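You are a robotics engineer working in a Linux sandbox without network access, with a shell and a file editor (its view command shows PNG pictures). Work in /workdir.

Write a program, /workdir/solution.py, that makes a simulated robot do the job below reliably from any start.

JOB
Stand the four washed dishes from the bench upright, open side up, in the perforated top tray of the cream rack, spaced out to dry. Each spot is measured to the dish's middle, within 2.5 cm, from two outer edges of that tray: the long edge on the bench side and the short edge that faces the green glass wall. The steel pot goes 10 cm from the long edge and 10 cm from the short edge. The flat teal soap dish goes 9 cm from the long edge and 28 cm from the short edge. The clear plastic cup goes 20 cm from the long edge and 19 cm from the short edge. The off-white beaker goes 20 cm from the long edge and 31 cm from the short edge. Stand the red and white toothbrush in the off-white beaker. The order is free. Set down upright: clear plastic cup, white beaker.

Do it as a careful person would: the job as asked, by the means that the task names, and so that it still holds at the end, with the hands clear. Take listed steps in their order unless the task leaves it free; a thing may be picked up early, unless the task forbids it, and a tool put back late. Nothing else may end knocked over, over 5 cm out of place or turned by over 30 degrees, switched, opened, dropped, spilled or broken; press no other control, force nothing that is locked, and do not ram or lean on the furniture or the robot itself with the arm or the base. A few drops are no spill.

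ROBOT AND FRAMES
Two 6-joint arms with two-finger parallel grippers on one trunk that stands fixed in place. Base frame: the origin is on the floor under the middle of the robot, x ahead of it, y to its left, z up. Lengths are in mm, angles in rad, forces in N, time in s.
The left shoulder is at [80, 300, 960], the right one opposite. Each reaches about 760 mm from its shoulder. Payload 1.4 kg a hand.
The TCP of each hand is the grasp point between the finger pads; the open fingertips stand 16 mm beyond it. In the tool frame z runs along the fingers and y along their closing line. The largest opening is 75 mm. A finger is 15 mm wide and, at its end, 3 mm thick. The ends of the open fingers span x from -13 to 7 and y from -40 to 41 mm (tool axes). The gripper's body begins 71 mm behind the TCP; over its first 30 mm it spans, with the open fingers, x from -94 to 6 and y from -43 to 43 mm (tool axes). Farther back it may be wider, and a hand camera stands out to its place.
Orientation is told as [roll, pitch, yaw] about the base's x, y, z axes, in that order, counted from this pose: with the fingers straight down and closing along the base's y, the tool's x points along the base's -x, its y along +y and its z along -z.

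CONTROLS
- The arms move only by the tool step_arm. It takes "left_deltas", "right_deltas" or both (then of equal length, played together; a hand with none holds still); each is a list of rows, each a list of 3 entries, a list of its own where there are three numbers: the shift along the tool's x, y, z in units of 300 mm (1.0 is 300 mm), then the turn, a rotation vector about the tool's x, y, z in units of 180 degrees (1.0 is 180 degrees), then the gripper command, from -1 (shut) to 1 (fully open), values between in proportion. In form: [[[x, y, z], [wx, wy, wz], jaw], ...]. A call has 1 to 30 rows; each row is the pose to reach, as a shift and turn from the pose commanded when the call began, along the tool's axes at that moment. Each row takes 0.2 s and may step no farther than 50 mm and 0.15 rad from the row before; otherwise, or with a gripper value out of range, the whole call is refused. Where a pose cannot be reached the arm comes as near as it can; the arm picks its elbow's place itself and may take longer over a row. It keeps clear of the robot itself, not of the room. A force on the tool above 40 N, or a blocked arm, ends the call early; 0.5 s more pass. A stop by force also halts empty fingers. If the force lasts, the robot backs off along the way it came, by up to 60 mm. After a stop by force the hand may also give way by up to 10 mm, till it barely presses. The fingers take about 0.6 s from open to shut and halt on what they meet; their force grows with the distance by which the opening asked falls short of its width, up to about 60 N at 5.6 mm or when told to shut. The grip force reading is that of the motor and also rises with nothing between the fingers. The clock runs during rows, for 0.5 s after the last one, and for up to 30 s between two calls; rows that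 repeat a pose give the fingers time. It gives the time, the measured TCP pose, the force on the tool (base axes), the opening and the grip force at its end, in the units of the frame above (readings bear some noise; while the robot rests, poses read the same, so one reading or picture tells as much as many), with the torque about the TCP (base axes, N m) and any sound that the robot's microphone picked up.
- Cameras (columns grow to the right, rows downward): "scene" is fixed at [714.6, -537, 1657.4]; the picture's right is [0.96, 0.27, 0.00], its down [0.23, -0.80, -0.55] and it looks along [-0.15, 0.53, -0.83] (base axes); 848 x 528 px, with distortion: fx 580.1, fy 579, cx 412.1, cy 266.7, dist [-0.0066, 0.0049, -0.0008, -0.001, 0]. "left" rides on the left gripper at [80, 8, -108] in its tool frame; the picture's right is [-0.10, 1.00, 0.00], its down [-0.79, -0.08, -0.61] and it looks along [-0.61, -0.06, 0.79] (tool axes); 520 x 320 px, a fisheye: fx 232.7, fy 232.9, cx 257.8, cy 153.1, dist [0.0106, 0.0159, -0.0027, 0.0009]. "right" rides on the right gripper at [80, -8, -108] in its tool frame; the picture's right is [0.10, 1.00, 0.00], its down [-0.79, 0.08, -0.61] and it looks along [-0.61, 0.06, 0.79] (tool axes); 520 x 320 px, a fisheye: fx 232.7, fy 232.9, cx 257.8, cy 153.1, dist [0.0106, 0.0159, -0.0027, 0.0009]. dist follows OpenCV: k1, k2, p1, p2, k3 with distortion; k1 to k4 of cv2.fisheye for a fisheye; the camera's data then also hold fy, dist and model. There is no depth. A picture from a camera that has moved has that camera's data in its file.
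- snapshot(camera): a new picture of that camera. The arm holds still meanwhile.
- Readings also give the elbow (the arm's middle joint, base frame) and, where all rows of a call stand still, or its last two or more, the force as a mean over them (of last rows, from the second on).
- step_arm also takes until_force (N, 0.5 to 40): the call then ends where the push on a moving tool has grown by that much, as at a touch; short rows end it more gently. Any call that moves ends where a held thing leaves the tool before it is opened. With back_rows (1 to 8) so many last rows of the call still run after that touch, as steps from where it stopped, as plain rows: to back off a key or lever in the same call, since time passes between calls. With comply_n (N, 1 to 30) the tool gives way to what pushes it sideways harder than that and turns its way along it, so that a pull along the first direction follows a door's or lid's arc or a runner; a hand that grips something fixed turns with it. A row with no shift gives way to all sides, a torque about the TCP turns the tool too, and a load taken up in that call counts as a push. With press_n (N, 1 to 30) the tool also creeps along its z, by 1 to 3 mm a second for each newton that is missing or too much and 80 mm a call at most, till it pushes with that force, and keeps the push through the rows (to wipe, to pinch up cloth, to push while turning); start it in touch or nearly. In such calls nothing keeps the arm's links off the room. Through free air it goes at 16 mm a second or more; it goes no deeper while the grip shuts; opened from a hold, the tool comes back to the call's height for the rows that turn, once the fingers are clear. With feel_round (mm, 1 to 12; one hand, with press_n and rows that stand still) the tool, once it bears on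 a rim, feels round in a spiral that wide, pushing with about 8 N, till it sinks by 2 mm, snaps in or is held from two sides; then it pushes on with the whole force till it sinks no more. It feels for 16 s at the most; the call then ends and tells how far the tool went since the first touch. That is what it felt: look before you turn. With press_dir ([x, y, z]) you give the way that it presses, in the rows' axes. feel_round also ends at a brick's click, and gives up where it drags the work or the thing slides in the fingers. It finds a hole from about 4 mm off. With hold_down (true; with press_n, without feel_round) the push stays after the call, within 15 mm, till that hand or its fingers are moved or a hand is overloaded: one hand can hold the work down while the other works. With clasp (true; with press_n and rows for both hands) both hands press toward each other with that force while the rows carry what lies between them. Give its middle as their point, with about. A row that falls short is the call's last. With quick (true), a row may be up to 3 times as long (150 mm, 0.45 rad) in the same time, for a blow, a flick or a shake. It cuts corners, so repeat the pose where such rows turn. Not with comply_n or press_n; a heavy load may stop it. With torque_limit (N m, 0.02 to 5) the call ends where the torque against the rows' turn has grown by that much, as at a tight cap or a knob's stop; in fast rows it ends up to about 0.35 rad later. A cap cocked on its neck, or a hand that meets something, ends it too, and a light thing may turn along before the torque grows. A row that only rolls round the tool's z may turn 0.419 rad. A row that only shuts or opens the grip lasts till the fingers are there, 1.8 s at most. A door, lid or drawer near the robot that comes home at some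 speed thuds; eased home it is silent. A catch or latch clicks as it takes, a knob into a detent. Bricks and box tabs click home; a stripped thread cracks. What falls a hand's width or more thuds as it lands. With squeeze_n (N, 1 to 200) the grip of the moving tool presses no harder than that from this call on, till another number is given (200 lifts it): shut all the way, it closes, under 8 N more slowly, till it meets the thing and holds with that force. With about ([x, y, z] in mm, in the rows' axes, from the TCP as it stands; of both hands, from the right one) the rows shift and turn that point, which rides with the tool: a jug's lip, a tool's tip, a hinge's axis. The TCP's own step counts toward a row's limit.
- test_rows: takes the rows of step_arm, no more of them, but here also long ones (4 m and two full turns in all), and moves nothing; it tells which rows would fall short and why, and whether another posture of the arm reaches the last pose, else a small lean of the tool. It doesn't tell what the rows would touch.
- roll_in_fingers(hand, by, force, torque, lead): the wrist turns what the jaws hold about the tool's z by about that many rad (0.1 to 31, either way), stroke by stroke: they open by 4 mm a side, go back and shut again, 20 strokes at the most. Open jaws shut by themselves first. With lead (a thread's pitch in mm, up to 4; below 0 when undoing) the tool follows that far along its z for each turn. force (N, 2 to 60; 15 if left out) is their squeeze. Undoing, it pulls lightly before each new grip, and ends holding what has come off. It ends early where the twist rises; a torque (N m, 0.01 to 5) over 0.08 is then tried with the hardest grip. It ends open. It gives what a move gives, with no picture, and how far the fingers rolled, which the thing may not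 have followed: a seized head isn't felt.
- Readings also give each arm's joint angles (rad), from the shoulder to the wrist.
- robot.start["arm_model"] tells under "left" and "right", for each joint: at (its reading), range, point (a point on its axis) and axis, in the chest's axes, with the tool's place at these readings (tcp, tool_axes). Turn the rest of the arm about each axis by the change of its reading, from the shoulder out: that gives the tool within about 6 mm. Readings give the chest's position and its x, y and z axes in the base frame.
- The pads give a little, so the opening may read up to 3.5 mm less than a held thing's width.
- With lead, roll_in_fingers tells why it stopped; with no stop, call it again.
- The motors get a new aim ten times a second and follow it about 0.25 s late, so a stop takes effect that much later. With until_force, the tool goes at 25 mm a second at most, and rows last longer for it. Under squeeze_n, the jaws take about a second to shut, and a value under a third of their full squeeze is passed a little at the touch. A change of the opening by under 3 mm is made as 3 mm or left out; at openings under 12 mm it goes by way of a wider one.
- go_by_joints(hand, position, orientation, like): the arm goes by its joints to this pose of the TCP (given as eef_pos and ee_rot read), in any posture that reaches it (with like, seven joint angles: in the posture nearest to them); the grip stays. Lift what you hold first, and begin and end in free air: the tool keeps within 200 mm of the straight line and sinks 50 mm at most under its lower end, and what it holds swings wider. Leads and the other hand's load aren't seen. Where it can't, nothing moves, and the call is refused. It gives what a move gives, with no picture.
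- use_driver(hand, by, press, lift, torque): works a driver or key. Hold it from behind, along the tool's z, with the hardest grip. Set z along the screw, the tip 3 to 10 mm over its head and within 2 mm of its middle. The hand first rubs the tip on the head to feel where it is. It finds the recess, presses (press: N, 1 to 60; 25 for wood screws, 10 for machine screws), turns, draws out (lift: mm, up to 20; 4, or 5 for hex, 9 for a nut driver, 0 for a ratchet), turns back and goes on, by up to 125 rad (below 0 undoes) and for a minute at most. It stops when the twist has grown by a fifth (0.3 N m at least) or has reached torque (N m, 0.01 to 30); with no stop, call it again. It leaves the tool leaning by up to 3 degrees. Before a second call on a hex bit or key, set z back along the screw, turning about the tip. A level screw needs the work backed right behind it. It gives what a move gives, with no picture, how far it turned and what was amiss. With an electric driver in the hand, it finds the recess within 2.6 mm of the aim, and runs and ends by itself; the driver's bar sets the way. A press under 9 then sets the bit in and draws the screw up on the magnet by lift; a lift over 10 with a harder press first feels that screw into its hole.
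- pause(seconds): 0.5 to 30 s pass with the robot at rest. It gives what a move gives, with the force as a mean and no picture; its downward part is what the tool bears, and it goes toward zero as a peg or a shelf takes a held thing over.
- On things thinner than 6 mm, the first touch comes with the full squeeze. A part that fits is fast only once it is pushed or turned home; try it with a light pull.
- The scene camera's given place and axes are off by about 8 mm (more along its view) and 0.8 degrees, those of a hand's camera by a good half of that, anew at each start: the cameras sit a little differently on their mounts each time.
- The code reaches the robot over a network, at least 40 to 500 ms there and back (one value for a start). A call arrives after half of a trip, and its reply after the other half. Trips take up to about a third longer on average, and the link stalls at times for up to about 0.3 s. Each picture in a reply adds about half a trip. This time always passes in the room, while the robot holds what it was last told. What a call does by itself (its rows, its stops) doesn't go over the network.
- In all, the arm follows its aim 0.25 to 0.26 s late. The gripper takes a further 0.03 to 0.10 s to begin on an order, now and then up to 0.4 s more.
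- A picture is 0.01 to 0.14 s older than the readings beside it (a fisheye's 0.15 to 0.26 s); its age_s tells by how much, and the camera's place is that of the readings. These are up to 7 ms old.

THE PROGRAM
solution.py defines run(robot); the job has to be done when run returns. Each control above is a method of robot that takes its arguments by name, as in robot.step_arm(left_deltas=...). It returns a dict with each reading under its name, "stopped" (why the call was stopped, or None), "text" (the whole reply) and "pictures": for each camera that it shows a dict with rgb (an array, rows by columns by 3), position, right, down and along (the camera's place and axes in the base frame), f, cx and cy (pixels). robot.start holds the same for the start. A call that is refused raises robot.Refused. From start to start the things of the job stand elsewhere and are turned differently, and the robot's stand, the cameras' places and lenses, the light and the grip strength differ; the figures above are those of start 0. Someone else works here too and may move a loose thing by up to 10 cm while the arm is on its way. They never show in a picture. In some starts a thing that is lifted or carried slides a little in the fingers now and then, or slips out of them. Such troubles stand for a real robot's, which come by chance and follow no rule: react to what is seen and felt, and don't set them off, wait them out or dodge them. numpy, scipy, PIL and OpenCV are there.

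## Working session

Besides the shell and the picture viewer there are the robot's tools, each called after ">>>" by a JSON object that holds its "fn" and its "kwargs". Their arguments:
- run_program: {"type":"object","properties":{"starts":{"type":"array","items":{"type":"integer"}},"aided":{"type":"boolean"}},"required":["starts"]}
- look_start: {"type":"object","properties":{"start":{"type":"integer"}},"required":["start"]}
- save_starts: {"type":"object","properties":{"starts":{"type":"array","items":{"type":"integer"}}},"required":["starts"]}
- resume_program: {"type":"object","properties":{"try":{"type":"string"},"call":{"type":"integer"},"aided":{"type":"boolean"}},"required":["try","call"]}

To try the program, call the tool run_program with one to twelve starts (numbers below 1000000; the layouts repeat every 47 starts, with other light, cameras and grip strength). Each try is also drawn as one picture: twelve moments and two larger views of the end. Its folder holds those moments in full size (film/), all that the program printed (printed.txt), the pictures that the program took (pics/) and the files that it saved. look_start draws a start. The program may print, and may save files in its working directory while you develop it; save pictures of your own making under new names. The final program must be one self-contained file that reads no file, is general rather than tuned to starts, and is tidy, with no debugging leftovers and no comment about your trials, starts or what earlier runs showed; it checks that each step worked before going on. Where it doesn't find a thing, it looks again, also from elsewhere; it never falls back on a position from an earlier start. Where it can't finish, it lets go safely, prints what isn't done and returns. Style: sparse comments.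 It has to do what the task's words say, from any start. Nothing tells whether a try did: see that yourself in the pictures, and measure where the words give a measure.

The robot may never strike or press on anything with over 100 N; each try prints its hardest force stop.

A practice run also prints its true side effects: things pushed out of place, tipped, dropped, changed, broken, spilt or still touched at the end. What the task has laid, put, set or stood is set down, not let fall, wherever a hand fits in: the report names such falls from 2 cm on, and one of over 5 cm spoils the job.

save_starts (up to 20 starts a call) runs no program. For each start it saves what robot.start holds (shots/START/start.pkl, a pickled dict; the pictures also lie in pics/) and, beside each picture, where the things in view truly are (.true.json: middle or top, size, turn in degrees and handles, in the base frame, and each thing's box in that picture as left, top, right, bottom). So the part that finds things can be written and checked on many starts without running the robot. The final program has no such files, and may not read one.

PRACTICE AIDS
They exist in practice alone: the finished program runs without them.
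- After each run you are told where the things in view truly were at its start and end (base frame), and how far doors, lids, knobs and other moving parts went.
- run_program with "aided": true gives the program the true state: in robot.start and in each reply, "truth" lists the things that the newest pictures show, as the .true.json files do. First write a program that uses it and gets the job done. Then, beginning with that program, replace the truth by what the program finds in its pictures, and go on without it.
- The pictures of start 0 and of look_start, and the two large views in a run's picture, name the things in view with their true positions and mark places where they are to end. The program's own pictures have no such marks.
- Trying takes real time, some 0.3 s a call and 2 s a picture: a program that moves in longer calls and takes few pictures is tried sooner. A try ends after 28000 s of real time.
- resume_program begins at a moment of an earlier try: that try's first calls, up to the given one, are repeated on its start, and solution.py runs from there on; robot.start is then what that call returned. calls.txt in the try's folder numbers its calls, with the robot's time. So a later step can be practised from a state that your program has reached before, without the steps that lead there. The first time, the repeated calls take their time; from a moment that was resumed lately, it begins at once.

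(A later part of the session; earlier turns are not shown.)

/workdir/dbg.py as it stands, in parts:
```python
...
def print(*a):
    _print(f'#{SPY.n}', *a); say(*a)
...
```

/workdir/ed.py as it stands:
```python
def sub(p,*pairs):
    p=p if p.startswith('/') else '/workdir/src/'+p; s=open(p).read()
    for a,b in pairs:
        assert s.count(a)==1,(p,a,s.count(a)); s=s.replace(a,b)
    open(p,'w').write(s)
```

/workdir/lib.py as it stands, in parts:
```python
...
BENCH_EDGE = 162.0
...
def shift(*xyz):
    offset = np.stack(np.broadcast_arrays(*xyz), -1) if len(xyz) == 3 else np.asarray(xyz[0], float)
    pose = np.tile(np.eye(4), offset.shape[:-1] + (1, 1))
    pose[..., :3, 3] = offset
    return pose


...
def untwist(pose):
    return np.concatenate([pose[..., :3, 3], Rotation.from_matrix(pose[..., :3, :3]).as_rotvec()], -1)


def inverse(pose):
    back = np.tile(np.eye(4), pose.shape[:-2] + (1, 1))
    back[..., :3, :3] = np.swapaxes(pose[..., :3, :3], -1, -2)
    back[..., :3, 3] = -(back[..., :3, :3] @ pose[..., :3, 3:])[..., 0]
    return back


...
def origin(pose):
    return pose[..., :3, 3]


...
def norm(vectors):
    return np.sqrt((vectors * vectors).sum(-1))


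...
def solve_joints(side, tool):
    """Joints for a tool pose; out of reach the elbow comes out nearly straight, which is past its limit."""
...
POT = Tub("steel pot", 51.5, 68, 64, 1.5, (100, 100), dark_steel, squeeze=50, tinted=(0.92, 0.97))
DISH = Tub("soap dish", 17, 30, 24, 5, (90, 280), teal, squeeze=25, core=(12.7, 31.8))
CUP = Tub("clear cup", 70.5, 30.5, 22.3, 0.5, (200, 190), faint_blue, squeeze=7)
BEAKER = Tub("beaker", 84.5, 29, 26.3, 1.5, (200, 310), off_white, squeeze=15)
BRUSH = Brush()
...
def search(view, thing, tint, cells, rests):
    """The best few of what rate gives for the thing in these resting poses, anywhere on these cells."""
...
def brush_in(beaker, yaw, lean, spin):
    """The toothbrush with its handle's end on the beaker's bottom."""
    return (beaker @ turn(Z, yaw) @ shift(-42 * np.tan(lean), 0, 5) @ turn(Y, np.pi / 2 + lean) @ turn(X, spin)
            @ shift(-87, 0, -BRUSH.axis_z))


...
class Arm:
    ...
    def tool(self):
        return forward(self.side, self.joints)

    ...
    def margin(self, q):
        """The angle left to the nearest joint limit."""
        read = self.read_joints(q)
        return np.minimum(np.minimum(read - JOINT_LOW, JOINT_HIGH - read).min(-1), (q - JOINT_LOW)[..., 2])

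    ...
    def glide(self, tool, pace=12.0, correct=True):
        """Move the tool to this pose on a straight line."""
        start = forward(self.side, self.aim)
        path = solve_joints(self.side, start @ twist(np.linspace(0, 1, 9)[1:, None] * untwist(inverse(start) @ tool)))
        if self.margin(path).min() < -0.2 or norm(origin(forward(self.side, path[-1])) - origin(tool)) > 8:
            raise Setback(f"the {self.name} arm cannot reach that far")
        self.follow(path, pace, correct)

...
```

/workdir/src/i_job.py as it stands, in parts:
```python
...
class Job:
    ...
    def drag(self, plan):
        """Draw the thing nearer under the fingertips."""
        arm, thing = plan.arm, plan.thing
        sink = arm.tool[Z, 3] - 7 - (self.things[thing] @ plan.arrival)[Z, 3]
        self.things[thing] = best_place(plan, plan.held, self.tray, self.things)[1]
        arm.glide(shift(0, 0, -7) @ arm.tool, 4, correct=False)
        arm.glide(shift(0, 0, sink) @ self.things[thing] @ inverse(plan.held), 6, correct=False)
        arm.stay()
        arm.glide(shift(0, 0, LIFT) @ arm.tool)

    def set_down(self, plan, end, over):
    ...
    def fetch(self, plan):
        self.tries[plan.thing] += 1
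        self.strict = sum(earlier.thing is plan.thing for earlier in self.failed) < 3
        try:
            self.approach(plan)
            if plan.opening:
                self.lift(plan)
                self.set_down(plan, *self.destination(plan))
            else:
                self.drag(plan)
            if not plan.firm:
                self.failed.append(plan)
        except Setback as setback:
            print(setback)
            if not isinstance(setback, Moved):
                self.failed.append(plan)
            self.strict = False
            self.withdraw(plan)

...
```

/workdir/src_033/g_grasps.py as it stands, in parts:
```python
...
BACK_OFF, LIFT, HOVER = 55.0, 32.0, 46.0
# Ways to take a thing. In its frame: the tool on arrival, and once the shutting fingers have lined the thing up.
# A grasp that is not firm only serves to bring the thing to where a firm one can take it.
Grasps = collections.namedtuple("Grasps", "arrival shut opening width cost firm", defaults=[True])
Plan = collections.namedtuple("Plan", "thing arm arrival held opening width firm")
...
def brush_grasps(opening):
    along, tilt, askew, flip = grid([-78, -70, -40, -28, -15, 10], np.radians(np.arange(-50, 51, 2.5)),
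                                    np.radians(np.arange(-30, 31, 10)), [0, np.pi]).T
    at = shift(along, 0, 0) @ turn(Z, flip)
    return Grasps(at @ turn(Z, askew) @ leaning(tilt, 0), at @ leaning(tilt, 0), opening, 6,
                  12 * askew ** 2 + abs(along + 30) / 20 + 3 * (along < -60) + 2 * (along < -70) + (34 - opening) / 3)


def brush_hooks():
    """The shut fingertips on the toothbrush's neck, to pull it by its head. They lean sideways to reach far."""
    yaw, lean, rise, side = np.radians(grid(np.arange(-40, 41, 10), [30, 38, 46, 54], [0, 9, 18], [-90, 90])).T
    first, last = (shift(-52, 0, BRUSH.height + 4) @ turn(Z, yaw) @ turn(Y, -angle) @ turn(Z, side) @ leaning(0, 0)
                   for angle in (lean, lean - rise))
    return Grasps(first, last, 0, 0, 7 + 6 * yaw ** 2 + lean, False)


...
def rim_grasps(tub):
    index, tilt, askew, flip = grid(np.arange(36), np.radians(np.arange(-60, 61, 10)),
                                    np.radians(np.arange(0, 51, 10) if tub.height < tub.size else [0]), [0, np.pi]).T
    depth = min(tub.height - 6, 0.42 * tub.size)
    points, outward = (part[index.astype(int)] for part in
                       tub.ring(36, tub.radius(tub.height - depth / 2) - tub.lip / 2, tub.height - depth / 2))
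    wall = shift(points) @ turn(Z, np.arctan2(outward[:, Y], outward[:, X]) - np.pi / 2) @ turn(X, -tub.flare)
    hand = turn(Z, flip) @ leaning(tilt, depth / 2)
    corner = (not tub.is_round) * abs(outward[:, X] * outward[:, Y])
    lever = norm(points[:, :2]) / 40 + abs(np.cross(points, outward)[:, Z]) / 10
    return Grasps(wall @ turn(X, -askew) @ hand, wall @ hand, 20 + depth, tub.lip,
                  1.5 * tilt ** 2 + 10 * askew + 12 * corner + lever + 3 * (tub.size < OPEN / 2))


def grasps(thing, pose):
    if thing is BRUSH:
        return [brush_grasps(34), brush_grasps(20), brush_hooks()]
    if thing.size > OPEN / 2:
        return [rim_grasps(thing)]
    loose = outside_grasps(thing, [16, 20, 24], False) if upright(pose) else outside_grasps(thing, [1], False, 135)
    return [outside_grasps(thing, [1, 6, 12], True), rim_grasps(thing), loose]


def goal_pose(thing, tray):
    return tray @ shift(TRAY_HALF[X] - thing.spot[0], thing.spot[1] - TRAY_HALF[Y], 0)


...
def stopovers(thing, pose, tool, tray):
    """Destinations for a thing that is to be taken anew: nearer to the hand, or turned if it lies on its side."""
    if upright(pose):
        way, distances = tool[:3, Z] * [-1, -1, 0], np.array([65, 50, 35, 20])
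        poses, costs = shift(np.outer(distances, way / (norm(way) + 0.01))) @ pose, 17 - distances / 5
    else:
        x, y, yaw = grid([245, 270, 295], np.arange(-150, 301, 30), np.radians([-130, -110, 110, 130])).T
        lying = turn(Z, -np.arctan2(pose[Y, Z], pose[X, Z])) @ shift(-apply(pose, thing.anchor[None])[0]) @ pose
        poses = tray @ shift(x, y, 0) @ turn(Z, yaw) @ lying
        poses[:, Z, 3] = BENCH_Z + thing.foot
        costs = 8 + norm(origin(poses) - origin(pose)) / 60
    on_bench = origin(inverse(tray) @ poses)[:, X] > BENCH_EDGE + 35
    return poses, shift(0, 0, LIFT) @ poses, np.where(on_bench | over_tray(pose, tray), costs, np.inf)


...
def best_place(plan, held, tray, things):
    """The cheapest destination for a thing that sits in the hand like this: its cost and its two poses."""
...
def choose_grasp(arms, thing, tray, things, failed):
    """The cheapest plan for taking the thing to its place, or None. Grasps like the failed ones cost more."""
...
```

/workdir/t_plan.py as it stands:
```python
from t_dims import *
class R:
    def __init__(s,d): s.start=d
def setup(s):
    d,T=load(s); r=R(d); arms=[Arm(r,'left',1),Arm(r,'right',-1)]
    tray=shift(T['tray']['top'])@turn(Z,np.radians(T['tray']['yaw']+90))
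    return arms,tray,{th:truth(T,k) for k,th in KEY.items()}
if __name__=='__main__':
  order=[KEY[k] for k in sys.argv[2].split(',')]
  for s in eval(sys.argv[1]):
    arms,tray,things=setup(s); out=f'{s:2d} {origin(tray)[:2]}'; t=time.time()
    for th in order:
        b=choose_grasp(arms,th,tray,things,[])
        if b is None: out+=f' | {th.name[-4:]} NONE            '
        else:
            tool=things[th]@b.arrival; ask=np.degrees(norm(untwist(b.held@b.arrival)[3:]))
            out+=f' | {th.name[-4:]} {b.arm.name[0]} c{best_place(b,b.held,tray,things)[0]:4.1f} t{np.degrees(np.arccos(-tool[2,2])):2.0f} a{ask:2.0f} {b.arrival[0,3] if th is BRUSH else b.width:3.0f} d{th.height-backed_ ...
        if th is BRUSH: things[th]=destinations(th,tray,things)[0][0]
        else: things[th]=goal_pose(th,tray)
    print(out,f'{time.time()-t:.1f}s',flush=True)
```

>>> {"fn": "run_program", "kwargs": {"starts": [6099,7180,7173,7025,7189,7007], "aided": true}}

```text
start 6099: the program ran to its end; ended at 327 s after 200 calls; force stops 0; side effects: none; picture: runs/044_start6099/film.png
truly, at the start (base frame, mm): steel pot middle [804.0, 154.0, 826.0], turned -45.0 degrees; top rack tray top [453.0, 99.0, 820.0], turned -45.0 degrees; soap dish middle [565.0, 564.0, 808.0], turned -45.0 degrees; clear dosing cup middle [677.0, 239.0, 835.0], turned -45.0 degrees; white beaker middle [622.0, 454.0, 843.0], turned -126.0 degrees; old toothbrush middle [645.0, 296.0, 805.0], turned -45.0 degrees; green bench drawer middle [533.0, 533.0, 669.0], slid to 0.0 (shut 0.0, open 330.0)
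truly, at the end (base frame, mm): steel pot middle [541.0, 59.0, 846.0], turned -71.0 degrees; top rack tray top [453.0, 99.0, 820.0], turned -45.0 degrees; soap dish middle [428.0, 186.0, 828.0], turned -45.0 degrees; clear dosing cup middle [410.0, 48.0, 855.0], turned -46.0 degrees; white beaker middle [325.0, 126.0, 863.0], turned -126.0 degrees; old toothbrush middle [309.0, 108.0, 902.0], turned 7.0 degrees
truly, parts that move: green bench drawer slides from 0 (shut) to 330 (open) mm: 0 at the start, 0 to 0 on the way, 0 at the end; yellow bench drawer slides from 0 (shut) to 330 (open) mm: 0 at the start, 0 to 0 on the way, 0 at the end
#200 Everything is in place.
#200 time 565 cpu 57

start 7180: the program ran to its end; ended at 426 s after 250 calls; force stops 0; side effects: none; picture: runs/044_start7180/film.png
truly, at the start (base frame, mm): steel pot middle [804.0, 154.0, 826.0], turned -45.0 degrees; top rack tray top [453.0, 99.0, 820.0], turned -45.0 degrees; soap dish middle [565.0, 564.0, 808.0], turned -45.0 degrees; clear dosing cup middle [677.0, 239.0, 835.0], turned -45.0 degrees; white beaker middle [622.0, 454.0, 843.0], turned -126.0 degrees; old toothbrush middle [645.0, 296.0, 805.0], turned -45.0 degrees; green bench drawer middle [533.0, 533.0, 669.0], slid to 0.0 (shut 0.0, open 330.0)
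truly, at the end (base frame, mm): steel pot middle [537.0, 63.0, 846.0], turned -67.0 degrees; top rack tray top [453.0, 99.0, 820.0], turned -45.0 degrees; soap dish middle [428.0, 189.0, 828.0], turned -44.0 degrees; clear dosing cup middle [407.0, 50.0, 855.0], turned -25.0 degrees; white beaker middle [328.0, 137.0, 863.0], turned -125.0 degrees; old toothbrush middle [344.0, 151.0, 904.0], turned 134.0 degrees
truly, parts that move: green bench drawer slides from 0 (shut) to 330 (open) mm: 0 at the start, 0 to 0 on the way, 0 at the end; yellow bench drawer slides from 0 (shut) to 330 (open) mm: 0 at the start, 0 to 0 on the way, 0 at the end
#188 the left arm is held up by something
#250 Everything is in place.
#250 time 770 cpu 91

start 7173: the program ran to its end; ended at 322 s after 190 calls; force stops 0; side effects: none; picture: runs/044_start7173/film.png
truly, at the start (base frame, mm): steel pot middle [678.0, -210.0, 826.0], turned -90.0 degrees; top rack tray top [390.0, 0.0, 820.0], turned -90.0 degrees; soap dish middle [594.0, 333.0, 808.0], turned -90.0 degrees; clear dosing cup middle [647.0, -60.0, 835.0], turned -90.0 degrees; white beaker middle [704.0, 159.0, 843.0], turned 174.0 degrees; old toothbrush middle [665.0, 3.0, 805.0], turned -90.0 degrees; yellow bench drawer middle [754.0, -297.0, 669.0], slid to 0.0 (shut 0.0, open 330.0); green bench drawer middle [754.0, 250.0, 669.0], slid to 0.0 (shut 0.0, open 330.0)
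truly, at the end (base frame, mm): steel pot middle [428.0, -90.0, 846.0], turned -71.0 degrees; top rack tray top [390.0, 0.0, 820.0], turned -90.0 degrees; soap dish middle [436.0, 89.0, 828.0], turned -89.0 degrees; clear dosing cup middle [325.0, 0.0, 855.0], turned -98.0 degrees; white beaker middle [327.0, 118.0, 863.0], turned 121.0 degrees; old toothbrush middle [341.0, 99.0, 903.0], turned 80.0 degrees; frosted sliding door middle [61.0, -727.0, 1021.0], slid to 650.0 (shut 0.0, open 650.0)
truly, parts that move: yellow bench drawer slides from 0 (shut) to 330 (open) mm: 0 at the start, 0 to 0 on the way, 0 at the end; green bench drawer slides from 0 (shut) to 330 (open) mm: 0 at the start, 0 to 0 on the way, 0 at the end; frosted sliding door slides from 0 (shut) to 650 (open) mm: 650 at the start, 650 to 650 on the way, 650 at the end
#190 Everything is in place.
#190 time 557 cpu 57

start 7025: the program ran to its end; ended at 321 s after 196 calls; force stops 0; side effects: none; picture: runs/044_start7025/film.png
truly, at the start (base frame, mm): steel pot middle [678.0, -160.0, 826.0], turned -90.0 degrees; top rack tray top [390.0, 50.0, 820.0], turned -90.0 degrees; soap dish middle [640.0, 216.0, 808.0], turned -90.0 degrees; clear dosing cup middle [647.0, -10.0, 835.0], turned -90.0 degrees; white beaker middle [761.0, 195.0, 843.0], turned 32.0 degrees; old toothbrush middle [665.0, 53.0, 805.0], turned -90.0 degrees; green bench drawer middle [754.0, 300.0, 669.0], slid to 0.0 (shut 0.0, open 330.0); yellow bench drawer middle [754.0, -247.0, 669.0], slid to 0.0 (shut 0.0, open 330.0)
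truly, at the end (base frame, mm): steel pot middle [429.0, -36.0, 846.0], turned -61.0 degrees; top rack tray top [390.0, 50.0, 820.0], turned -90.0 degrees; soap dish middle [436.0, 143.0, 828.0], turned -89.0 degrees; clear dosing cup middle [326.0, 48.0, 855.0], turned -128.0 degrees; white beaker middle [332.0, 166.0, 863.0], turned -36.0 degrees; old toothbrush middle [350.0, 178.0, 904.0], turned 133.0 degrees
truly, parts that move: green bench drawer slides from 0 (shut) to 330 (open) mm: 0 at the start, 0 to 0 on the way, 0 at the end; yellow bench drawer slides from 0 (shut) to 330 (open) mm: 0 at the start, 0 to 0 on the way, 0 at the end; frosted sliding door slides from 0 (shut) to 650 (open) mm: 650 at the start, 650 to 650 on the way, 650 at the end
#43 the soap dish has been moved
#196 Everything is in place.
#196 time 545 cpu 65

start 7189: the program ran to its end; ended at 387 s after 231 calls; force stops 0; side effects: none; picture: runs/044_start7189/film.png
truly, at the start (base frame, mm): steel pot middle [804.0, 154.0, 826.0], turned -45.0 degrees; top rack tray top [453.0, 99.0, 820.0], turned -45.0 degrees; soap dish middle [567.0, 563.0, 808.0], turned -45.0 degrees; clear dosing cup middle [677.0, 239.0, 835.0], turned -45.0 degrees; white beaker middle [600.0, 406.0, 843.0], turned 19.0 degrees; old toothbrush middle [645.0, 296.0, 805.0], turned -45.0 degrees; green bench drawer middle [533.0, 533.0, 669.0], slid to 0.0 (shut 0.0, open 330.0)
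truly, at the end (base frame, mm): steel pot middle [542.0, 57.0, 846.0], turned -88.0 degrees; top rack tray top [453.0, 99.0, 820.0], turned -45.0 degrees; soap dish middle [423.0, 188.0, 828.0], turned -45.0 degrees; clear dosing cup middle [406.0, 48.0, 855.0], turned -36.0 degrees; white beaker middle [327.0, 136.0, 863.0], turned 22.0 degrees; old toothbrush middle [342.0, 150.0, 904.0], turned 123.0 degrees; green bench drawer middle [533.0, 533.0, 669.0], slid to 0.0 (shut 0.0, open 330.0)
truly, parts that move: green bench drawer slides from 0 (shut) to 330 (open) mm: 0 at the start, 0 to 0 on the way, 0 at the end; yellow bench drawer slides from 0 (shut) to 330 (open) mm: 0 at the start, 0 to 0 on the way, 0 at the end
#178 the steel pot does not sit in the hand as it should
#194 the left arm is held up by something
#231 Everything is in place.
#231 time 713 cpu 74

start 7007: the program ran to its end; ended at 366 s after 213 calls; force stops 0; side effects: none; picture: runs/044_start7007/film.png
truly, at the start (base frame, mm): steel pot middle [678.0, -260.0, 826.0], turned -90.0 degrees; top rack tray top [390.0, -50.0, 820.0], turned -90.0 degrees; soap dish middle [646.0, 159.0, 808.0], turned -90.0 degrees; clear dosing cup middle [647.0, -110.0, 835.0], turned -90.0 degrees; white beaker middle [687.0, 30.0, 843.0], turned 156.0 degrees; old toothbrush middle [665.0, -47.0, 805.0], turned -90.0 degrees; yellow bench drawer middle [754.0, -347.0, 669.0], slid to 0.0 (shut 0.0, open 330.0); green bench drawer middle [754.0, 200.0, 669.0], slid to 0.0 (shut 0.0, open 330.0)
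truly, at the end (base frame, mm): steel pot middle [429.0, -140.0, 846.0], turned -52.0 degrees; top rack tray top [390.0, -50.0, 820.0], turned -90.0 degrees; soap dish middle [433.0, 37.0, 828.0], turned -89.0 degrees; clear dosing cup middle [323.0, -50.0, 855.0], turned -97.0 degrees; white beaker middle [333.0, 72.0, 863.0], turned 122.0 degrees; old toothbrush middle [310.0, 70.0, 904.0], turned -67.0 degrees; frosted sliding door middle [61.0, -777.0, 1021.0], slid to 650.0 (shut 0.0, open 650.0)
truly, parts that move: yellow bench drawer slides from 0 (shut) to 330 (open) mm: 0 at the start, 0 to 0 on the way, 0 at the end; green bench drawer slides from 0 (shut) to 330 (open) mm: 0 at the start, 0 to 0 on the way, 0 at the end; frosted sliding door slides from 0 (shut) to 650 (open) mm: 650 at the start, 650 to 650 on the way, 650 at the end
#141 STOPPED stopped in row 5 (right hand): the held thing left the tool; the commanded pose is now the measured one
#141 the right arm was stopped: stopped in row 5 (right hand): the held thing left the tool; the commanded pose is now the measured one
#213 Everything is in place.
#213 time 629 cpu 71
```

```bash
cd /workdir; awk -F'[# ]' '$2>=165 && $2<=235' runs/044_start7180/dbg.txt | cut -c1-210 | grep -v SURVEY | head -75
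```

```text
#165    send 1 miss [ 1.1 -0.6  0.6] F [-1.8, 2.5, 1.9] gap 6.2
#165 down [ 3.9 -2.8  1.3]
#166    send 4 miss [ 1.6 -1.4 -0.9] F [-0.7, 0.4, 1.6] gap 34.4
#166 grip 34 gap 34.4 F 0.1 miss [ 1.6 -1.4 -0.9]
#167    send 3 miss [ 0.5 -1.7 -3.2] F [1.5, 0.7, -2.3] gap 34.4
#168    send 6 miss [0.8 0.1 1.4] F [2.8, 3.4, -2.4] gap 34.4
#169    send 26 miss [-2.9 -2.   0.2] F [2.2, -2.5, -4.3] gap 34.4
#170 locate clear cup  stayed 0.35 ([-68.0, -2.0, 0.0], 'upright', np.True_, 'surprise', False)
#170 PLAN steel pot ('left', 'firm True open 48.56 place 0.0 tilt 45 askew 40', [-40.0, 55.0, 39.0])
#171    send 15 miss [-1.8 -2.5 -2.2] F [-9.3, 1.4, -2.8] gap 48.4
#172    send 7 miss [2.4 0.2 2.5] F [-2.1, 1.1, 1.7] gap 48.4
#174 fit 1 steel pot q 0.39 seen 25 ev 6.6 moved [ 0.2 -0.  -1.7  0.   0.   0. ] err [ 1.1 -1.1 -2. ] tilt 0/0
#175    send 3 miss [ 2.2 -3.   3.8] F [-11.9, 2.4, -0.4] gap 48.4
#177 fit 1 steel pot q 0.38 seen 26 ev 6.4 moved [ 2.8  0.4 -2.7  0.   0.   0. ] err [ 3.9 -0.8 -4.6] tilt 0/0
#178    send 3 miss [2.2 2.1 3.8] F [-10.1, 2.7, 0.1] gap 48.4
#179    send 1 miss [1.7 0.8 2.7] F [8.1, -2.0, 0.2] gap 48.4
#180    send 1 miss [-0.   0.3 -0.6] F [2.0, 0.2, 1.5] gap 48.4
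#181    send 4 miss [1.  2.  2.8] F [-16.0, 1.9, 1.5] gap 48.4
#182    send 1 miss [-0.2  0.8 -1.6] F [-12.8, 2.2, 0.4] gap 48.4
#183    send 1 miss [ 0.9 -0.4 -1. ] F [-2.8, 0.7, 1.4] gap 6.8
#183 grip 0 gap 6.8 F 51.3 miss [ 0.9 -0.4 -1. ]
#184    send 9 miss [-14.4   2.6 -34.9] F [-1.6, 0.8, -4.0] gap 6.8
#185    send 8 miss [-5.5  0.9 -5.4] F [9.5, -1.6, -4.3] gap 6.8
#187 fit 2 steel pot q 0.42 seen 31 ev 8.8 moved [ 2.  10.3 -7.1  6.3  2.3  2.1] err [1.2 0.5 5.7] tilt 33/31
#187 fit 2 steel pot q 0.46 seen 31 ev 10.2 moved [ 0.7 10.8 -8.   4.   0.5  4.4] err [-0.3  1.2  3.6] tilt 33/34
#188    send 13 miss [ 6.1  3.4 15.8] F [4.3, -0.2, -3.5] gap 6.8
#188 the left arm is held up by something
#189    send 5 miss [6.  2.7 6.7] F [3.5, -0.3, -2.8] gap 6.8
#191 fit 2 steel pot q 0.56 seen 29 ev 12.7 moved [ 1.  -0.9 -1.5 -1.1 -0.7  0.7] err [-1.9 -1.9  1.2] tilt 20/19
#191 fit 2 steel pot q 0.60 seen 29 ev 14.0 moved [ 4.1 -3.6 -4.4 -3.  -2.6 -1.4] err [-1.8 -5.6 -0.7] tilt 20/21
#192    send 12 miss [ 5.7 -2.6 10.2] F [7.0, -2.2, -1.2] gap 6.8
#193    send 5 miss [5.4 1.2 6.9] F [-5.3, 1.6, -1.6] gap 6.8
#195 fit 2 steel pot q 0.38 seen 29 ev 7.1 moved [-1.5 -2.3 -1.7 -1.9 -1.2  0.6] err [ 5.9 -1.5  0.6] tilt 1/3
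#195 fit 2 steel pot q 0.44 seen 30 ev 9.2 moved [-7.   1.3  1.6 -1.4  0.4 -4.4] err [1.2 1.9 3.8] tilt 1/3
#196    send 4 miss [-1.2 -1.4  3.3] F [-7.6, 2.0, -3.1] gap 6.8
#198 fit 2 steel pot q 0.43 seen 34 ev 10.1 moved [-0.3  0.8  1.  -0.4  1.1  0.3] err [0.6 3.1 5.3] tilt 3/4
#198 fit 2 steel pot q 0.44 seen 35 ev 10.7 moved [-1.   1.5  1.6 -0.2  1.3 -2.7] err [-0.1  3.7  5.8] tilt 3/4
#199    send 7 miss [-0.3 -6.  -0.2] F [-2.1, 1.2, -1.7] gap 6.8
#200    send 3 miss [6.  2.5 9.9] F [-11.3, 2.3, -1.4] gap 6.8
#202 fit 2 steel pot q 0.40 seen 31 ev 8.2 moved [ 1.6 -0.9 -0.8 -1.1 -0.5  0.4] err [0.7 2.3 2.8] tilt 3/3
#202 fit 2 steel pot q 0.44 seen 32 ev 9.9 moved [ 3.2  2.8 -2.9 -1.4 -2.5 -3.5] err [1.4 6.  0.6] tilt 3/5
#203    send 4 miss [-3.6 -1.1 -7.5] F [-2.4, 0.6, -3.4] gap 6.8
#205 fit 2 steel pot q 0.42 seen 31 ev 9.1 moved [-0.8 -0.9 -0.1  1.7 -0.5 -1.2] err [0.8 1.1 4. ] tilt 3/2
#205 fit 2 steel pot q 0.41 seen 32 ev 8.9 moved [ 7.6  1.5 -9.1  2.1 -8.8 -1.1] err [ 5.8  2.9 -5.3] tilt 3/10
#206    send 6 miss [ 0.8 -0.4  8.1] F [-10.1, 1.8, -2.7] gap 6.8
#207    send 3 miss [-0.1 -5.5 -1. ] F [-10.8, 2.1, -3.6] gap 6.8
#209 fit 2 steel pot q 0.44 seen 31 ev 9.7 moved [-1.3  0.8  0.8  0.7  0.9 -1.7] err [0.4 2.2 3.6] tilt 2/1
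#209 fit 2 steel pot q 0.45 seen 31 ev 9.7 moved [-1.4  1.   1.   0.7  1.  -2. ] err [0.3 2.5 3.8] tilt 2/1
#210    send 1 miss [-1.3 -1.6 -6.5] F [-11.4, 2.1, -2.7] gap 6.8
#211    send 4 miss [-2.2 -3.4 -2.1] F [7.9, -2.4, -1.7] gap 6.8
#212    send 1 miss [-1.5 -0.6 -1.9] F [1.5, -0.5, -3.7] gap 6.8
#213    send 1 miss [3.7 0.2 4.3] F [10.0, -1.9, -1.0] gap 6.8
#214    send 2 miss [-1.3  1.9  1.6] F [-5.0, 0.0, -3.9] gap 6.8
#215    send 2 miss [1.8 1.3 4. ] F [12.4, -2.5, -1.0] gap 6.8
#216    send 1 miss [1.1 0.4 2.8] F [12.9, -2.9, -2.9] gap 6.8
#216 down [2.9 1.7 6.8]
#217    send 4 miss [10.6 -1.1 15. ] F [6.1, -2.0, -0.3] gap 48.7
#217 grip 48.56 gap 48.7 F 0.0 miss [10.6 -1.1 15. ]
#218    send 4 miss [0.  0.1 0. ] F [6.1, -1.5, 0.2] gap 48.7
#218 grip 48.56 gap 48.7 F 0.2 miss [0.  0.1 0. ]
#219    send 5 miss [ 9.3 -0.4 11.8] F [7.6, -2.2, -0.2] gap 48.7
#220    send 4 miss [1.7 1.4 9.1] F [8.7, -1.7, 1.9] gap 48.7
#221    send 17 miss [-0.8 -1.3  5.5] F [-0.9, 1.6, -3.2] gap 48.7
#222 locate clear cup  stayed 0.35 ([-68.0, -2.0, 0.0], 'upright', np.True_, 'surprise', False)
#222 PLAN steel pot ('left', 'firm True open 48.56 place 0.0 tilt 32 askew 0', [2.0, 67.0, 41.0])
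#223    send 13 miss [-3.3  2.2  4.8] F [1.3, -0.3, 1.0] gap 48.7
#224    send 7 miss [-2.5 -2.6 -2.9] F [-4.0, 1.4, 1.2] gap 48.7
#226 fit 1 steel pot q 0.52 seen 19 ev 7.8 moved [-0.7 -1.7 -4.2  0.   0.   0. ] err [ 0.4 -1.  -2.1] tilt 0/2
#227    send 3 miss [ 0.6 -2.9  1.6] F [-5.6, 1.4, 0.4] gap 48.7
#229 fit 1 steel pot q 0.48 seen 20 ev 7.3 moved [ 1.8  2.3 -0.2  0.   0.   0. ] err [ 2.2  1.3 -2.3] tilt 0/2
#230    send 2 miss [ 1.   1.3 -0. ] F [-2.7, -0.4, 1.0] gap 48.7
#231    send 3 miss [ 1.   0.4 -0.8] F [-8.2, 1.3, -1.0] gap 48.7
#232    send 1 miss [ 3.6 -0.5  0.4] F [-6.3, 1.7, 0.8] gap 4.3
#232 grip 0 gap 4.3 F 58.8 miss [ 3.6 -0.5  0.4]
#233    send 10 miss [ -8.1   3.  -15.6] F [-3.6, 0.2, -4.7] gap 4.3
```

```bash
cd /workdir && awk -F'[# ]' '$2>=160 && $2<=226' runs/044_start7189/dbg.txt | cut -c1-190 | grep -v SURVEY | head -70; cat strip.py
```

```text
#160    send 3 miss [-0.6 -2.   0.3] F [1.9, -1.5, -3.4] gap 33.5
#161    send 6 miss [ 1.3 -1.4  3.1] F [2.6, 2.8, 0.1] gap 33.5
#162    send 26 miss [ 1.3 -0.9  2.1] F [-4.5, -3.1, -4.6] gap 33.5
#163 PLAN steel pot ('left', 'firm True open 48.56 place 0.0 tilt 45 askew 40', [-47.0, 49.0, 39.0])
#164    send 12 miss [ 3.1 -0.6  4.1] F [2.8, 1.0, 1.3] gap 48.6
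#165    send 5 miss [0.9 2.9 0.9] F [-2.3, 0.3, 1.3] gap 48.6
#167 fit 1 steel pot q 0.43 seen 26 ev 7.9 moved [-0.4  2.9 -1.3  0.   0.   0. ] err [-1.4  1.5 -1.5] tilt 0/0
#168    send 3 miss [ 0.2 -1.   2.6] F [0.4, 0.3, -0.7] gap 48.6
#170 fit 1 steel pot q 0.43 seen 25 ev 7.4 moved [-0.8  0.1  0.3  0.   0.   0. ] err [-2.2  1.6 -1.2] tilt 0/0
#171    send 2 miss [-0.5 -1.9 -0.2] F [-11.8, 1.4, 0.9] gap 48.6
#172    send 3 miss [ 0.4 -1.9 -0.3] F [-16.0, 2.2, 1.3] gap 48.6
#173    send 1 miss [11.4 -5.9 20.3] F [-8.8, 2.5, 2.3] gap 2.4
#173 grip 0 gap 2.4 F 58.5 miss [11.4 -5.9 20.3]
#174    send 13 miss [ -9.2   1.7 -27.6] F [6.7, -1.1, -4.5] gap 2.4
#175    send 6 miss [ -8.1   1.6 -13.1] F [2.1, -0.1, -4.5] gap 2.4
#176    send 4 miss [-0.6 -0.2  5.1] F [-4.3, 1.1, -4.1] gap 2.4
#178 fit 2 steel pot q 0.14 seen 40 ev -0.4 moved [-2.6 -4.6  1.4 -1.5 -0.3 -2.7] err [-19.3   5.   75.3] tilt 3/45
#178 fit 2 steel pot q 0.21 seen 43 ev 2.6 moved [-2.1 -7.5  1.5  2.8 -7.3 -8.8] err [-22.2   0.7  76.2] tilt 3/48
#178 the steel pot does not sit in the hand as it should
#179    send 4 miss [ 0.9 -0.8  2.1] F [18.8, -2.4, -2.3] gap 2.4
#181 fit 2 steel pot q 0.16 seen 42 ev 0.4 moved [-2.9 -4.6 -0.4 -1.2 -1.5 -1.9] err [-20.6   8.1  73.7] tilt 0/49
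#181 fit 2 steel pot q 0.20 seen 37 ev 2.0 moved [ -1.3 -11.5  -4.2  -2.1  -8.5   3.1] err [-20.8   0.2  73.7] tilt 0/54
#182    send 9 miss [16.2 -1.5 18.8] F [8.1, -0.6, 0.5] gap 2.4
#183    send 8 miss [ 7.5 -1.  18.5] F [-4.3, 1.0, -2.4] gap 2.2
#185 fit 2 steel pot q 0.12 seen 39 ev -1.3 moved [-2.1 -4.1  0.7 -1.4 -0.9 -1.4] err [ -6.1 -12.2  74.3] tilt 20/27
#185 fit 2 steel pot q 0.19 seen 38 ev 1.4 moved [  3.8  -4.6 -18.4   6.1  -9.8  -7.8] err [  1.4 -21.4  58.2] tilt 20/31
#186    send 4 miss [ 1.9 -0.7  4.8] F [11.0, -1.0, -1.5] gap 2.2
#188 fit 2 steel pot q 0.14 seen 40 ev -0.5 moved [-1.6 -3.4 -1.  -0.8 -1.9  0.2] err [ -6.6 -10.4  73.4] tilt 18/30
#188 fit 2 steel pot q 0.19 seen 37 ev 1.6 moved [  4.1  -1.8  -0.4   4.9 -13.2   3. ] err [ -6.1 -11.4  73.9] tilt 18/36
#189    send 6 miss [ 6.3 -0.5 10.6] F [4.6, 0.5, -1.8] gap 2.2
#190    send 2 miss [ 7.5 -2.1 15.8] F [5.1, -0.4, 0.5] gap 2.2
#192 fit 2 steel pot q 0.13 seen 41 ev -1.0 moved [ 2.   0.3 -7.1  0.6  0.9 -0.3] err [-4.7 -3.7 61.6] tilt 9/30
#192 fit 2 steel pot q 0.19 seen 41 ev 1.6 moved [  6.5   3.6 -13.5  12.3  -9.8  -1. ] err [-2.5 -8.1 55.9] tilt 9/33
#193    send 4 miss [ 2.1 -1.3  3.6] F [12.2, -0.3, 0.1] gap 48.3
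#193 grip 48.56 gap 48.3 F 0.1 miss [ 2.1 -1.3  3.6]
#194    send 5 miss [ 6.7 -3.3 16.7] F [11.7, -0.8, 0.1] gap 48.3
#194 the left arm is held up by something
#195    send 16 miss [11.7  3.7 11.9] F [3.0, 0.5, 1.5] gap 48.3
#196 locate steel pot  stayed 0.08 ([244.0, -164.0, -20.0], 'upright', np.True_, 'surprise', np.False_)
#196 PLAN steel pot ('left', 'firm True open 48.56 place 0.0 tilt 38 askew 20', [-10.0, 67.0, 40.0])
#197    send 10 miss [ 2.  -4.3 11.2] F [5.1, 0.3, 3.0] gap 48.3
#198    send 5 miss [ 0.7  3.  -0.7] F [-13.0, 3.4, -0.3] gap 48.3
#200 fit 1 steel pot q 0.42 seen 26 ev 7.4 moved [ 2.4  3.3 -0.6  0.   0.   0. ] err [ 1.3  1.7 -0.9] tilt 0/0
#201    send 3 miss [-1.8 -0.3 -0.3] F [-8.5, 1.6, 0.7] gap 48.3
#203 fit 1 steel pot q 0.43 seen 26 ev 7.8 moved [ 2.1  2.6 -1.1  0.   0.   0. ] err [ 3.4  4.4 -2. ] tilt 0/0
#204    send 2 miss [2.2 0.5 1.4] F [-10.6, 1.9, 0.0] gap 48.3
#205    send 1 miss [1.9 0.1 1.2] F [-0.7, 0.5, 0.1] gap 48.3
#206    send 1 miss [ 0.1 -0.7 -2.9] F [2.7, -1.0, 0.6] gap 48.3
#207    send 1 miss [-0.2 -0.3 -3. ] F [10.1, -2.8, -0.2] gap 48.3
#208    send 3 miss [-0.9  0.3 -0.5] F [-10.7, 2.1, 0.6] gap 48.3
#209    send 1 miss [-0.8  1.2 -1.8] F [1.9, -1.2, -0.2] gap 5.7
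#209 grip 0 gap 5.7 F 57.3 miss [-0.8  1.2 -1.8]
#210    send 10 miss [-13.7   2.2 -23.8] F [11.0, -1.0, -3.2] gap 5.7
#211    send 6 miss [-2.6  0.5  3.1] F [-3.5, 0.9, -3.8] gap 5.7
#213 fit 2 steel pot q 0.45 seen 48 ev 15.1 moved [-1.3  5.2 -4.7  4.2 -1.1 -1.1] err [ 1.8  0.5 -0.4] tilt 15/15
#213 fit 2 steel pot q 0.46 seen 46 ev 15.1 moved [-2.5  5.8 -4.   4.6  3.6  0.1] err [2.8 1.1 0.1] tilt 15/14
#214    send 11 miss [2.5 0.8 4.8] F [8.3, -3.7, -1.1] gap 5.7
#215    send 4 miss [2.  0.7 5.2] F [9.9, -4.6, -1.2] gap 5.7
#217 fit 2 steel pot q 0.49 seen 46 ev 16.4 moved [ 1.  -0.7 -0.2 -0.1 -0.2  1. ] err [-0.3 -0.8 -0.2] tilt 0/1
#217 fit 2 steel pot q 0.48 seen 47 ev 16.0 moved [ 0.9 -0.6 -0.1  0.  -0.2 -4.5] err [-0.4 -0.7 -0.1] tilt 0/1
#218    send 1 miss [ 0.7 -0.3  3.2] F [0.3, 0.3, -4.1] gap 5.7
#219    send 7 miss [ 0.1 -1.   4.4] F [0.3, 1.1, -0.2] gap 5.7
#220    send 1 miss [-0.8 -0.1 -3.2] F [-2.6, 1.0, -2.1] gap 5.7
#221    send 1 miss [-1.6  0.4 -2.8] F [-3.6, 2.8, -2.5] gap 5.7
#222    send 1 miss [-0.6 -0.5 -1.2] F [-7.2, 3.1, -2.9] gap 5.7
#223    send 4 miss [-0.2 -0.3 -0.7] F [-0.1, 0.7, -0.6] gap 5.7
#224    send 1 miss [ 2. -1.  2.] F [-3.6, 0.5, 1.0] gap 5.7
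#225    send 1 miss [ 2.  -1.3  5.4] F [2.5, -1.7, 3.1] gap 5.7
#226    send 1 miss [0.2 0.2 0.3] F [-1.2, 1.0, -0.2] gap 5.7
#226 down [ 2.2 -1.1 -1.4]
from logs import *
def strip(run,ns,cols=4,sc=1.0,half=190):
    g=Log(run); ims=[];lab=[]
    for n in ns:
        if isinstance(n,tuple): n,c=n
        else: c=(0,0,60)
        im=g.rgb(n)[...,::-1]
        if g.cam(n)=='scene':
            u=g.view(n).project(apply(g.tray,np.array([c],float)))[0]; im=cv2.getRectSubPix(cv2.resize(im,None,fx=1.4,fy=1.4,interpolation=cv2.INTER_CUBIC),(390,300),tuple((u*1.4).tolist()))
        else: im=cv2.copyMakeBorder(cv2.resize(im,(390,240)),30,30,0,0,0)
        ims.append(im); lab.append(f'{run[9:]}#{n}')
    return ims,lab
def show(*specs,cols=4):
    I=[];L=[]
    for s in specs: a,b=strip(*s); I+=a; L+=b
    cv2.imwrite('/workdir/v/a.png',sheet(I,cols,labels=L))
```

```bash
cd /workdir && cat > t_grips.py <<'E'
import re,glob,sys,numpy as np
rows=[];M=[]
for f in sorted(glob.glob('runs/*/dbg.txt')):
    if f[5:8]<sys.argv[1] or f[5:8] in('027','028','029','031','032'): continue
    L=open(f).read().split('\n'); plan=None; load=False
    for i,l in enumerate(L):
        if 'PLAN' in l: plan=l; load=False
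        m=re.search(r'grip 0 gap (\S+) F \S+ miss \[(.*)\]',l)
        if m and plan:
            load=True
            fit=[x for x in L[i:i+9] if ' fit 2' in x][1:2]; t=re.search(r'PLAN (\w+ ?\w*) .*tilt (\d+) askew (\d+)',plan)
            q=re.search(r'q (\S+).*moved \[(.*?)\]',fit[0]) if fit else None
            rows.append((t[1],int(t[3]),int(t[2]),f[5:8]+'/'+f.split('start')[1].split('/')[0],l.split()[0],float(m[1]),np.array(m[2].split(),float),q and q[1],q and q[2]))
        if re.search(r'grip [1-9]',l): load=False
        m=re.search(r'send (\d+) miss \[(.*?)\]',l)
        if m and plan and float(m[2].split()[2])>9: M.append((f[5:8]+'/'+f.split('start')[1].split('/')[0],l.split()[0],plan.split('PLAN ')[1][:9],load,int(m[1]),float(m[2].split()[2])))
for r in sorted(rows,key=lambda r:r[:3]):
    if r[1]>=20 and 'tooth' not in r[0] and 'pot' in r[0]: print(*r)
import collections
print(collections.Counter((r[0],r[1]) for r in rows))
print([r[:7] for r in rows if r[6][2]>6 and 'pot' not in r[0]])
print([m for m in M if m[0] not in('044/7180','044/7189')])
E
python3 t_grips.py 025
```

```text
steel pot 20 38 044/7189 #209 5.7 [-0.8  1.2 -1.8] 0.46 -2.5  5.8 -4.   4.6  3.6  0.1
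steel pot 40 45 030/5074 #165 4.2 [ 3.6 -2.7  5.4] 0.49  -0.5  21.6 -29.   18.7   3.2   9.8
steel pot 40 45 044/6099 #179 5.8 [ 1.9 -2.5  0.9] 0.57   0.3   9.  -21.6   4.6   4.9   9.6
steel pot 40 45 044/7180 #183 6.8 [ 0.9 -0.4 -1. ] 0.46  0.7 10.8 -8.   4.   0.5  4.4
steel pot 40 45 044/7189 #173 2.4 [11.4 -5.9 20.3] 0.21 -2.1 -7.5  1.5  2.8 -7.3 -8.8
Counter({('beaker', 0): 29, ('clear cup', 0): 28, ('steel pot', 0): 25, ('toothbrush', 0): 24, ('soap dish', 0): 16, ('soap dish', 10): 7, ('soap dish', 20): 5, ('toothbrush', 10): 5, ('steel pot', 40): 4, ('toothbrush', 20): 3, ('steel pot', 20): 1})
[]
[('026/3283', '#192', 'steel pot', False, 17, 13.1), ('026/3428', '#212', 'toothbrus', True, 2, 11.9), ('026/3428', '#213', 'toothbrus', True, 3, 10.4), ('026/3428', '#214', 'toothbrus', True, 3, 9.5), ('026/3428', '#245', 'steel pot', True, 5, 9.9), ('030/5074', '#168', 'steel pot', True, 2, 10.2), ('030/5074', '#183', 'steel pot', False, 4, 9.2), ('030/5125', '#197', 'steel pot', False, 3, 9.2), ('044/6099', '#197', 'steel pot', False, 4, 11.0), ('044/6099', '#198', 'steel pot', False, 3, 9.1), ('044/6099', '#199', 'steel pot', False, 17, 9.3)]
```

```bash
cd /workdir; python3 - <<'E'
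from ed import sub
sub('g_grasps.py',
('''# A grasp that is not firm only serves to bring the thing to where a firm one can take it.
''','''# A grasp that is not firm only serves to bring the thing to where a firm one can take it; one of no width drags it.
'''),
('''def grasps(thing, pose):
    if thing is BRUSH:
        return [brush_grasps(34), brush_grasps(20), brush_hooks()]
''','''def grasps(thing, pose):
    if thing is BRUSH:
        return [brush_grasps(34), brush_grasps(20), brush_hooks()]
    if thing is POT:
        ways = rim_grasps(thing)
        return [ways, ways._replace(shut=ways.arrival, width=0, cost=0.2 * ways.cost, firm=False)]
'''),
('''        way, distances = tool[:3, Z] * [-1, -1, 0], np.array([65, 50, 35, 20])
        poses, costs = shift(np.outer(distances, way / (norm(way) + 0.01))) @ pose, 17 - distances / 5
''','''        way, shares = tool[:3, Z] * [-1, -1, 0], np.array([1, 0.77, 0.54, 0.31])
        way *= (105 if thing is POT else 65) / (norm(way) + 0.01)
        poses, costs = shift(np.outer(shares, way)) @ pose, 17 - 13 * shares
'''),
('''    on_bench = origin(inverse(tray) @ poses)[:, X] > BENCH_EDGE + 35
''','''    on_bench = origin(inverse(tray) @ poses)[:, X] > BENCH_EDGE + (60 if thing is POT else 35)
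'''))
sub('i_job.py',
('''            if plan.opening:
''','''            if plan.width:
'''),
('''        arm.glide(shift(0, 0, LIFT) @ arm.tool)
''','''        arm.glide(shift(0, 0, HOVER) @ arm.tool, correct=False)
'''))
E
python3 build.py; head -30 t_plan2.py
```

```text
from t_plan import *
import lib
def mk(alongs):
    def bg(opening):
        along, tilt, askew, flip = grid(alongs, np.radians(np.arange(-50, 51, 2.5)), np.radians(np.arange(-30, 31, 10)), [0, np.pi]).T
        at = shift(along, 0, 0) @ turn(Z, flip)
        return Grasps(at @ turn(Z, askew) @ leaning(tilt, 0), at @ leaning(tilt, 0), opening, 6, 12 * askew ** 2 + abs(along + 35) / 20 + 2 * (along < -70) + (34 - opening) / 3)
    return bg
for s in eval(sys.argv[1]):
    arms,tray,things=setup(s); out=f'{s:2d}'
    for th in (DISH,CUP,BEAKER): things[th]=goal_pose(th,tray)
    for al in ([-78,-70,-50,-35,-15,10],[-43,-35,-15,10],[-35,-25,-15,10]):
        lib.brush_grasps=mk(al); b=lib.choose_grasp(arms,BRUSH,tray,things,[])
        if b is None: out+=' | NONE                       '; continue
        tool=things[BRUSH]@b.arrival; ask=np.degrees(norm(untwist(b.held@b.arrival)[3:])); q=solve_joints(b.arm.side,tool)
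        out+=f' | {b.arm.name[0]} c{best_place(b,b.held,tray,things)[0]:4.1f} t{np.degrees(np.arcsin(b.arrival[0,2])):3.0f} fl{np.sign(b.arrival[1,1]):2.0f} a{ask:2.0f} {b.arrival[0,3]:3.0f} o{b.opening:2.0f} m{b.arm.margin(q):.2f}'
    print(out,flush=True)
```

```bash
cd /workdir && python3 - <<'E'
from ed import sub
sub('g_grasps.py',('cost=0.2 * ways.cost, firm','cost=1 + 0.2 * ways.cost, firm'))
E
python3 build.py; grep -n "def setup" -A10 t_plan.py; cat > t_pot.py <<'E'
from t_plan import *
import multiprocessing as mp
def desc(b,th,things,tray):
    if b is None: return 'NONE'
    return f'{b.arm.name[0]}{"F" if b.firm else "hook"} ask{np.degrees(norm(untwist(b.held@b.arrival)[3:])):.0f} t{np.degrees(np.arccos(-b.arrival[2,2])):.0f} m{b.arm.margin(solve_joints(b.arm.side,things[th]@b.arrival)):.2f}'
def one(a):
    s,dx,dy=a; arms,tray,things=setup(s)
    for th in (DISH,CUP,BEAKER): things[th]=goal_pose(th,tray)
    things[BRUSH]=brush_in(things[BEAKER],0,.45,0); things[POT]=things[POT]@shift(dx,dy,0)
    out=f'{s} {dx},{dy} d{min(norm(origin(things[POT])-[80,300*k,960]) for k in (1,-1)):.0f}'; failed=[]
    for i in range(3):
        b=choose_grasp(arms,POT,tray,things,failed); out+=' | '+desc(b,POT,things,tray)
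        if b is None or b.firm: break
        end=best_place(b,b.held,tray,things)[1]; d=origin(end)-origin(things[POT]); out+=f' pull{norm(d):.0f}'
        things[POT]=shift(d*(1-18/norm(d)))@things[POT]; failed.append(b)
    return out
if __name__=='__main__':
    seen={}
    for s in range(47): seen.setdefault(tuple(origin(setup(s)[1]).round()),[]).append(s)
    print(seen.values())
    with mp.Pool(2) as p: print('\n'.join(p.map(one,[(v[0],dx,dy) for v in seen.values() for dx,dy in eval(sys.argv[1])])))
E
export OMP_NUM_THREADS=1 OPENBLAS_NUM_THREADS=1; python3 t_pot.py '[(0,0),(60,0),(0,-60),(40,70)]'
```

```text
4:def setup(s):
5-    d,T=load(s); r=R(d); arms=[Arm(r,'left',1),Arm(r,'right',-1)]
6-    tray=shift(T['tray']['top'])@turn(Z,np.radians(T['tray']['yaw']+90))
7-    return arms,tray,{th:truth(T,k) for k,th in KEY.items()}
8-if __name__=='__main__':
9-  order=[KEY[k] for k in sys.argv[2].split(',')]
10-  for s in eval(sys.argv[1]):
11-    arms,tray,things=setup(s); out=f'{s:2d} {origin(tray)[:2]}'; t=time.time()
12-    for th in order:
13-        b=choose_grasp(arms,th,tray,things,[])
14-        if b is None: out+=f' | {th.name[-4:]} NONE            '
dict_values([[0, 3, 4, 5, 7, 9, 10, 13, 14, 15, 16, 18, 19, 20, 21, 27, 35, 37, 38, 39], [1, 2, 12, 22, 28, 31, 32, 40, 43, 46], [6, 11], [8, 30, 36, 42, 45], [17, 24], [23, 25, 33, 41], [26, 29, 44], [34]])
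0 0,0 d620 | rF ask0 t30 m0.26
0 60,0 d678 | rF ask0 t50 m0.51
0 0,-60 d619 | rF ask0 t30 m0.35
0 40,70 d667 | rF ask0 t40 m0.25
1 0,0 d635 | rF ask0 t30 m0.22
1 60,0 d691 | rF ask0 t50 m0.38
1 0,-60 d624 | rF ask0 t30 m0.29
1 40,70 d690 | rF ask0 t50 m0.27
6 0,0 d669 | rF ask0 t50 m0.61
6 60,0 d727 | rhook ask0 t54 m0.26 pull104 | rF ask0 t40 m0.23
6 0,-60 d668 | rF ask0 t40 m0.24
6 40,70 d715 | rF ask10 t52 m0.28
8 0,0 d756 | lhook ask0 t63 m0.38 pull104 | lF ask20 t38 m0.25
8 60,0 d813 | NONE
8 0,-60 d770 | lF ask40 t52 m0.17
8 40,70 d784 | lhook ask0 t63 m0.14 pull104 | lhook ask0 t52 m0.34 pull104 | lF ask10 t18 m0.27
17 0,0 d674 | rF ask0 t50 m0.59
17 60,0 d731 | rhook ask0 t54 m0.27 pull104 | rF ask0 t40 m0.22
17 0,-60 d668 | rF ask0 t40 m0.23
17 40,70 d724 | rF ask10 t52 m0.11
23 0,0 d619 | rF ask0 t30 m0.35
23 60,0 d677 | rF ask0 t50 m0.48
23 0,-60 d623 | rF ask0 t30 m0.35
23 40,70 d660 | rF ask0 t40 m0.35
26 0,0 d626 | rF ask0 t30 m0.25
26 60,0 d683 | rF ask0 t50 m0.50
26 0,-60 d620 | rF ask0 t30 m0.28
26 40,70 d677 | rF ask0 t50 m0.39
34 0,0 d507 | rF ask0 t4 m0.28
34 60,0 d558 | rF ask0 t4 m0.33
34 0,-60 d536 | rF ask0 t4 m0.37
34 40,70 d516 | rF ask0 t11 m0.55
```

```bash
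cd /workdir && python3 - <<'E'
from ed import sub
sub('g_grasps.py',('cost=1 + 0.2 * ways.cost, firm','cost=0.35 * ways.cost, firm'),
('''                  1.5 * tilt ** 2 + 10 * askew + 12''','''                  1.5 * tilt ** 2 + 10 * askew + 4 * (askew > 0.6) + 12'''))
E
python3 build.py; python3 - <<'E'
import re
s=open('/workdir/t_pot.py').read()
s=s.replace("ask{np.degrees(norm(untwist(b.held@b.arrival)[3:])):.0f}","ask{np.degrees(np.arcsin(abs(b.arrival[2,1]))):.0f} at{origin(b.arrival).round()}").replace("for v in seen.values()","for v in list(seen.values())[2:5]").replace("    print(seen.values())\n","")
open('/workdir/t_pot.py','w').write(s)
E
export OMP_NUM_THREADS=1 OPENBLAS_NUM_THREADS=1; python3 t_pot.py '[(0,0),(60,0),(0,-60),(40,70),(-50,-50)]'
```

```text
6 0,0 d669 | rF ask4 at[-51.  43.  39.] t50 m0.61
6 60,0 d727 | rhook ask24 at[-63.  23.  39.] t54 m0.26 pull104 | rF ask4 at[-42.  51.  40.] t40 m0.23
6 0,-60 d668 | rF ask4 at[-42.  51.  40.] t40 m0.24
6 40,70 d715 | rF ask14 at[-58.  33.  39.] t52 m0.28
6 -50,-50 d619 | rF ask4 at[-32.  58.  41.] t30 m0.35
8 0,0 d756 | lhook ask34 at[-66. -11.  39.] t58 m0.19 pull104 | lhook ask4 at[-51. -43.  39.] t50 m0.36 pull104 | lF ask4 at[-32.  58.  41.] t30 m0.27
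8 60,0 d813 | NONE
8 0,-60 d770 | lF ask44 at[-58.  36.  40.] t52 m0.17
8 40,70 d784 | lhook ask44 at[-64. -23.  38.] t63 m0.14 pull104 | lhook ask14 at[-51. -43.  39.] t52 m0.34 pull104 | lF ask14 at[-65. -16.  40.] t18 m0.27
8 -50,-50 d720 | lF ask34 at[-57.  37.  40.] t39 m0.29
17 0,0 d674 | rF ask4 at[-51.  43.  39.] t50 m0.59
17 60,0 d731 | rhook ask24 at[-63.  23.  39.] t54 m0.27 pull104 | rF ask4 at[-42. -51.  40.] t40 m0.22
17 0,-60 d668 | rF ask4 at[-42. -51.  40.] t40 m0.23
17 40,70 d724 | rF ask14 at[-58.  33.  39.] t52 m0.11
17 -50,-50 d620 | rF ask4 at[-32.  58.  41.] t30 m0.26
```

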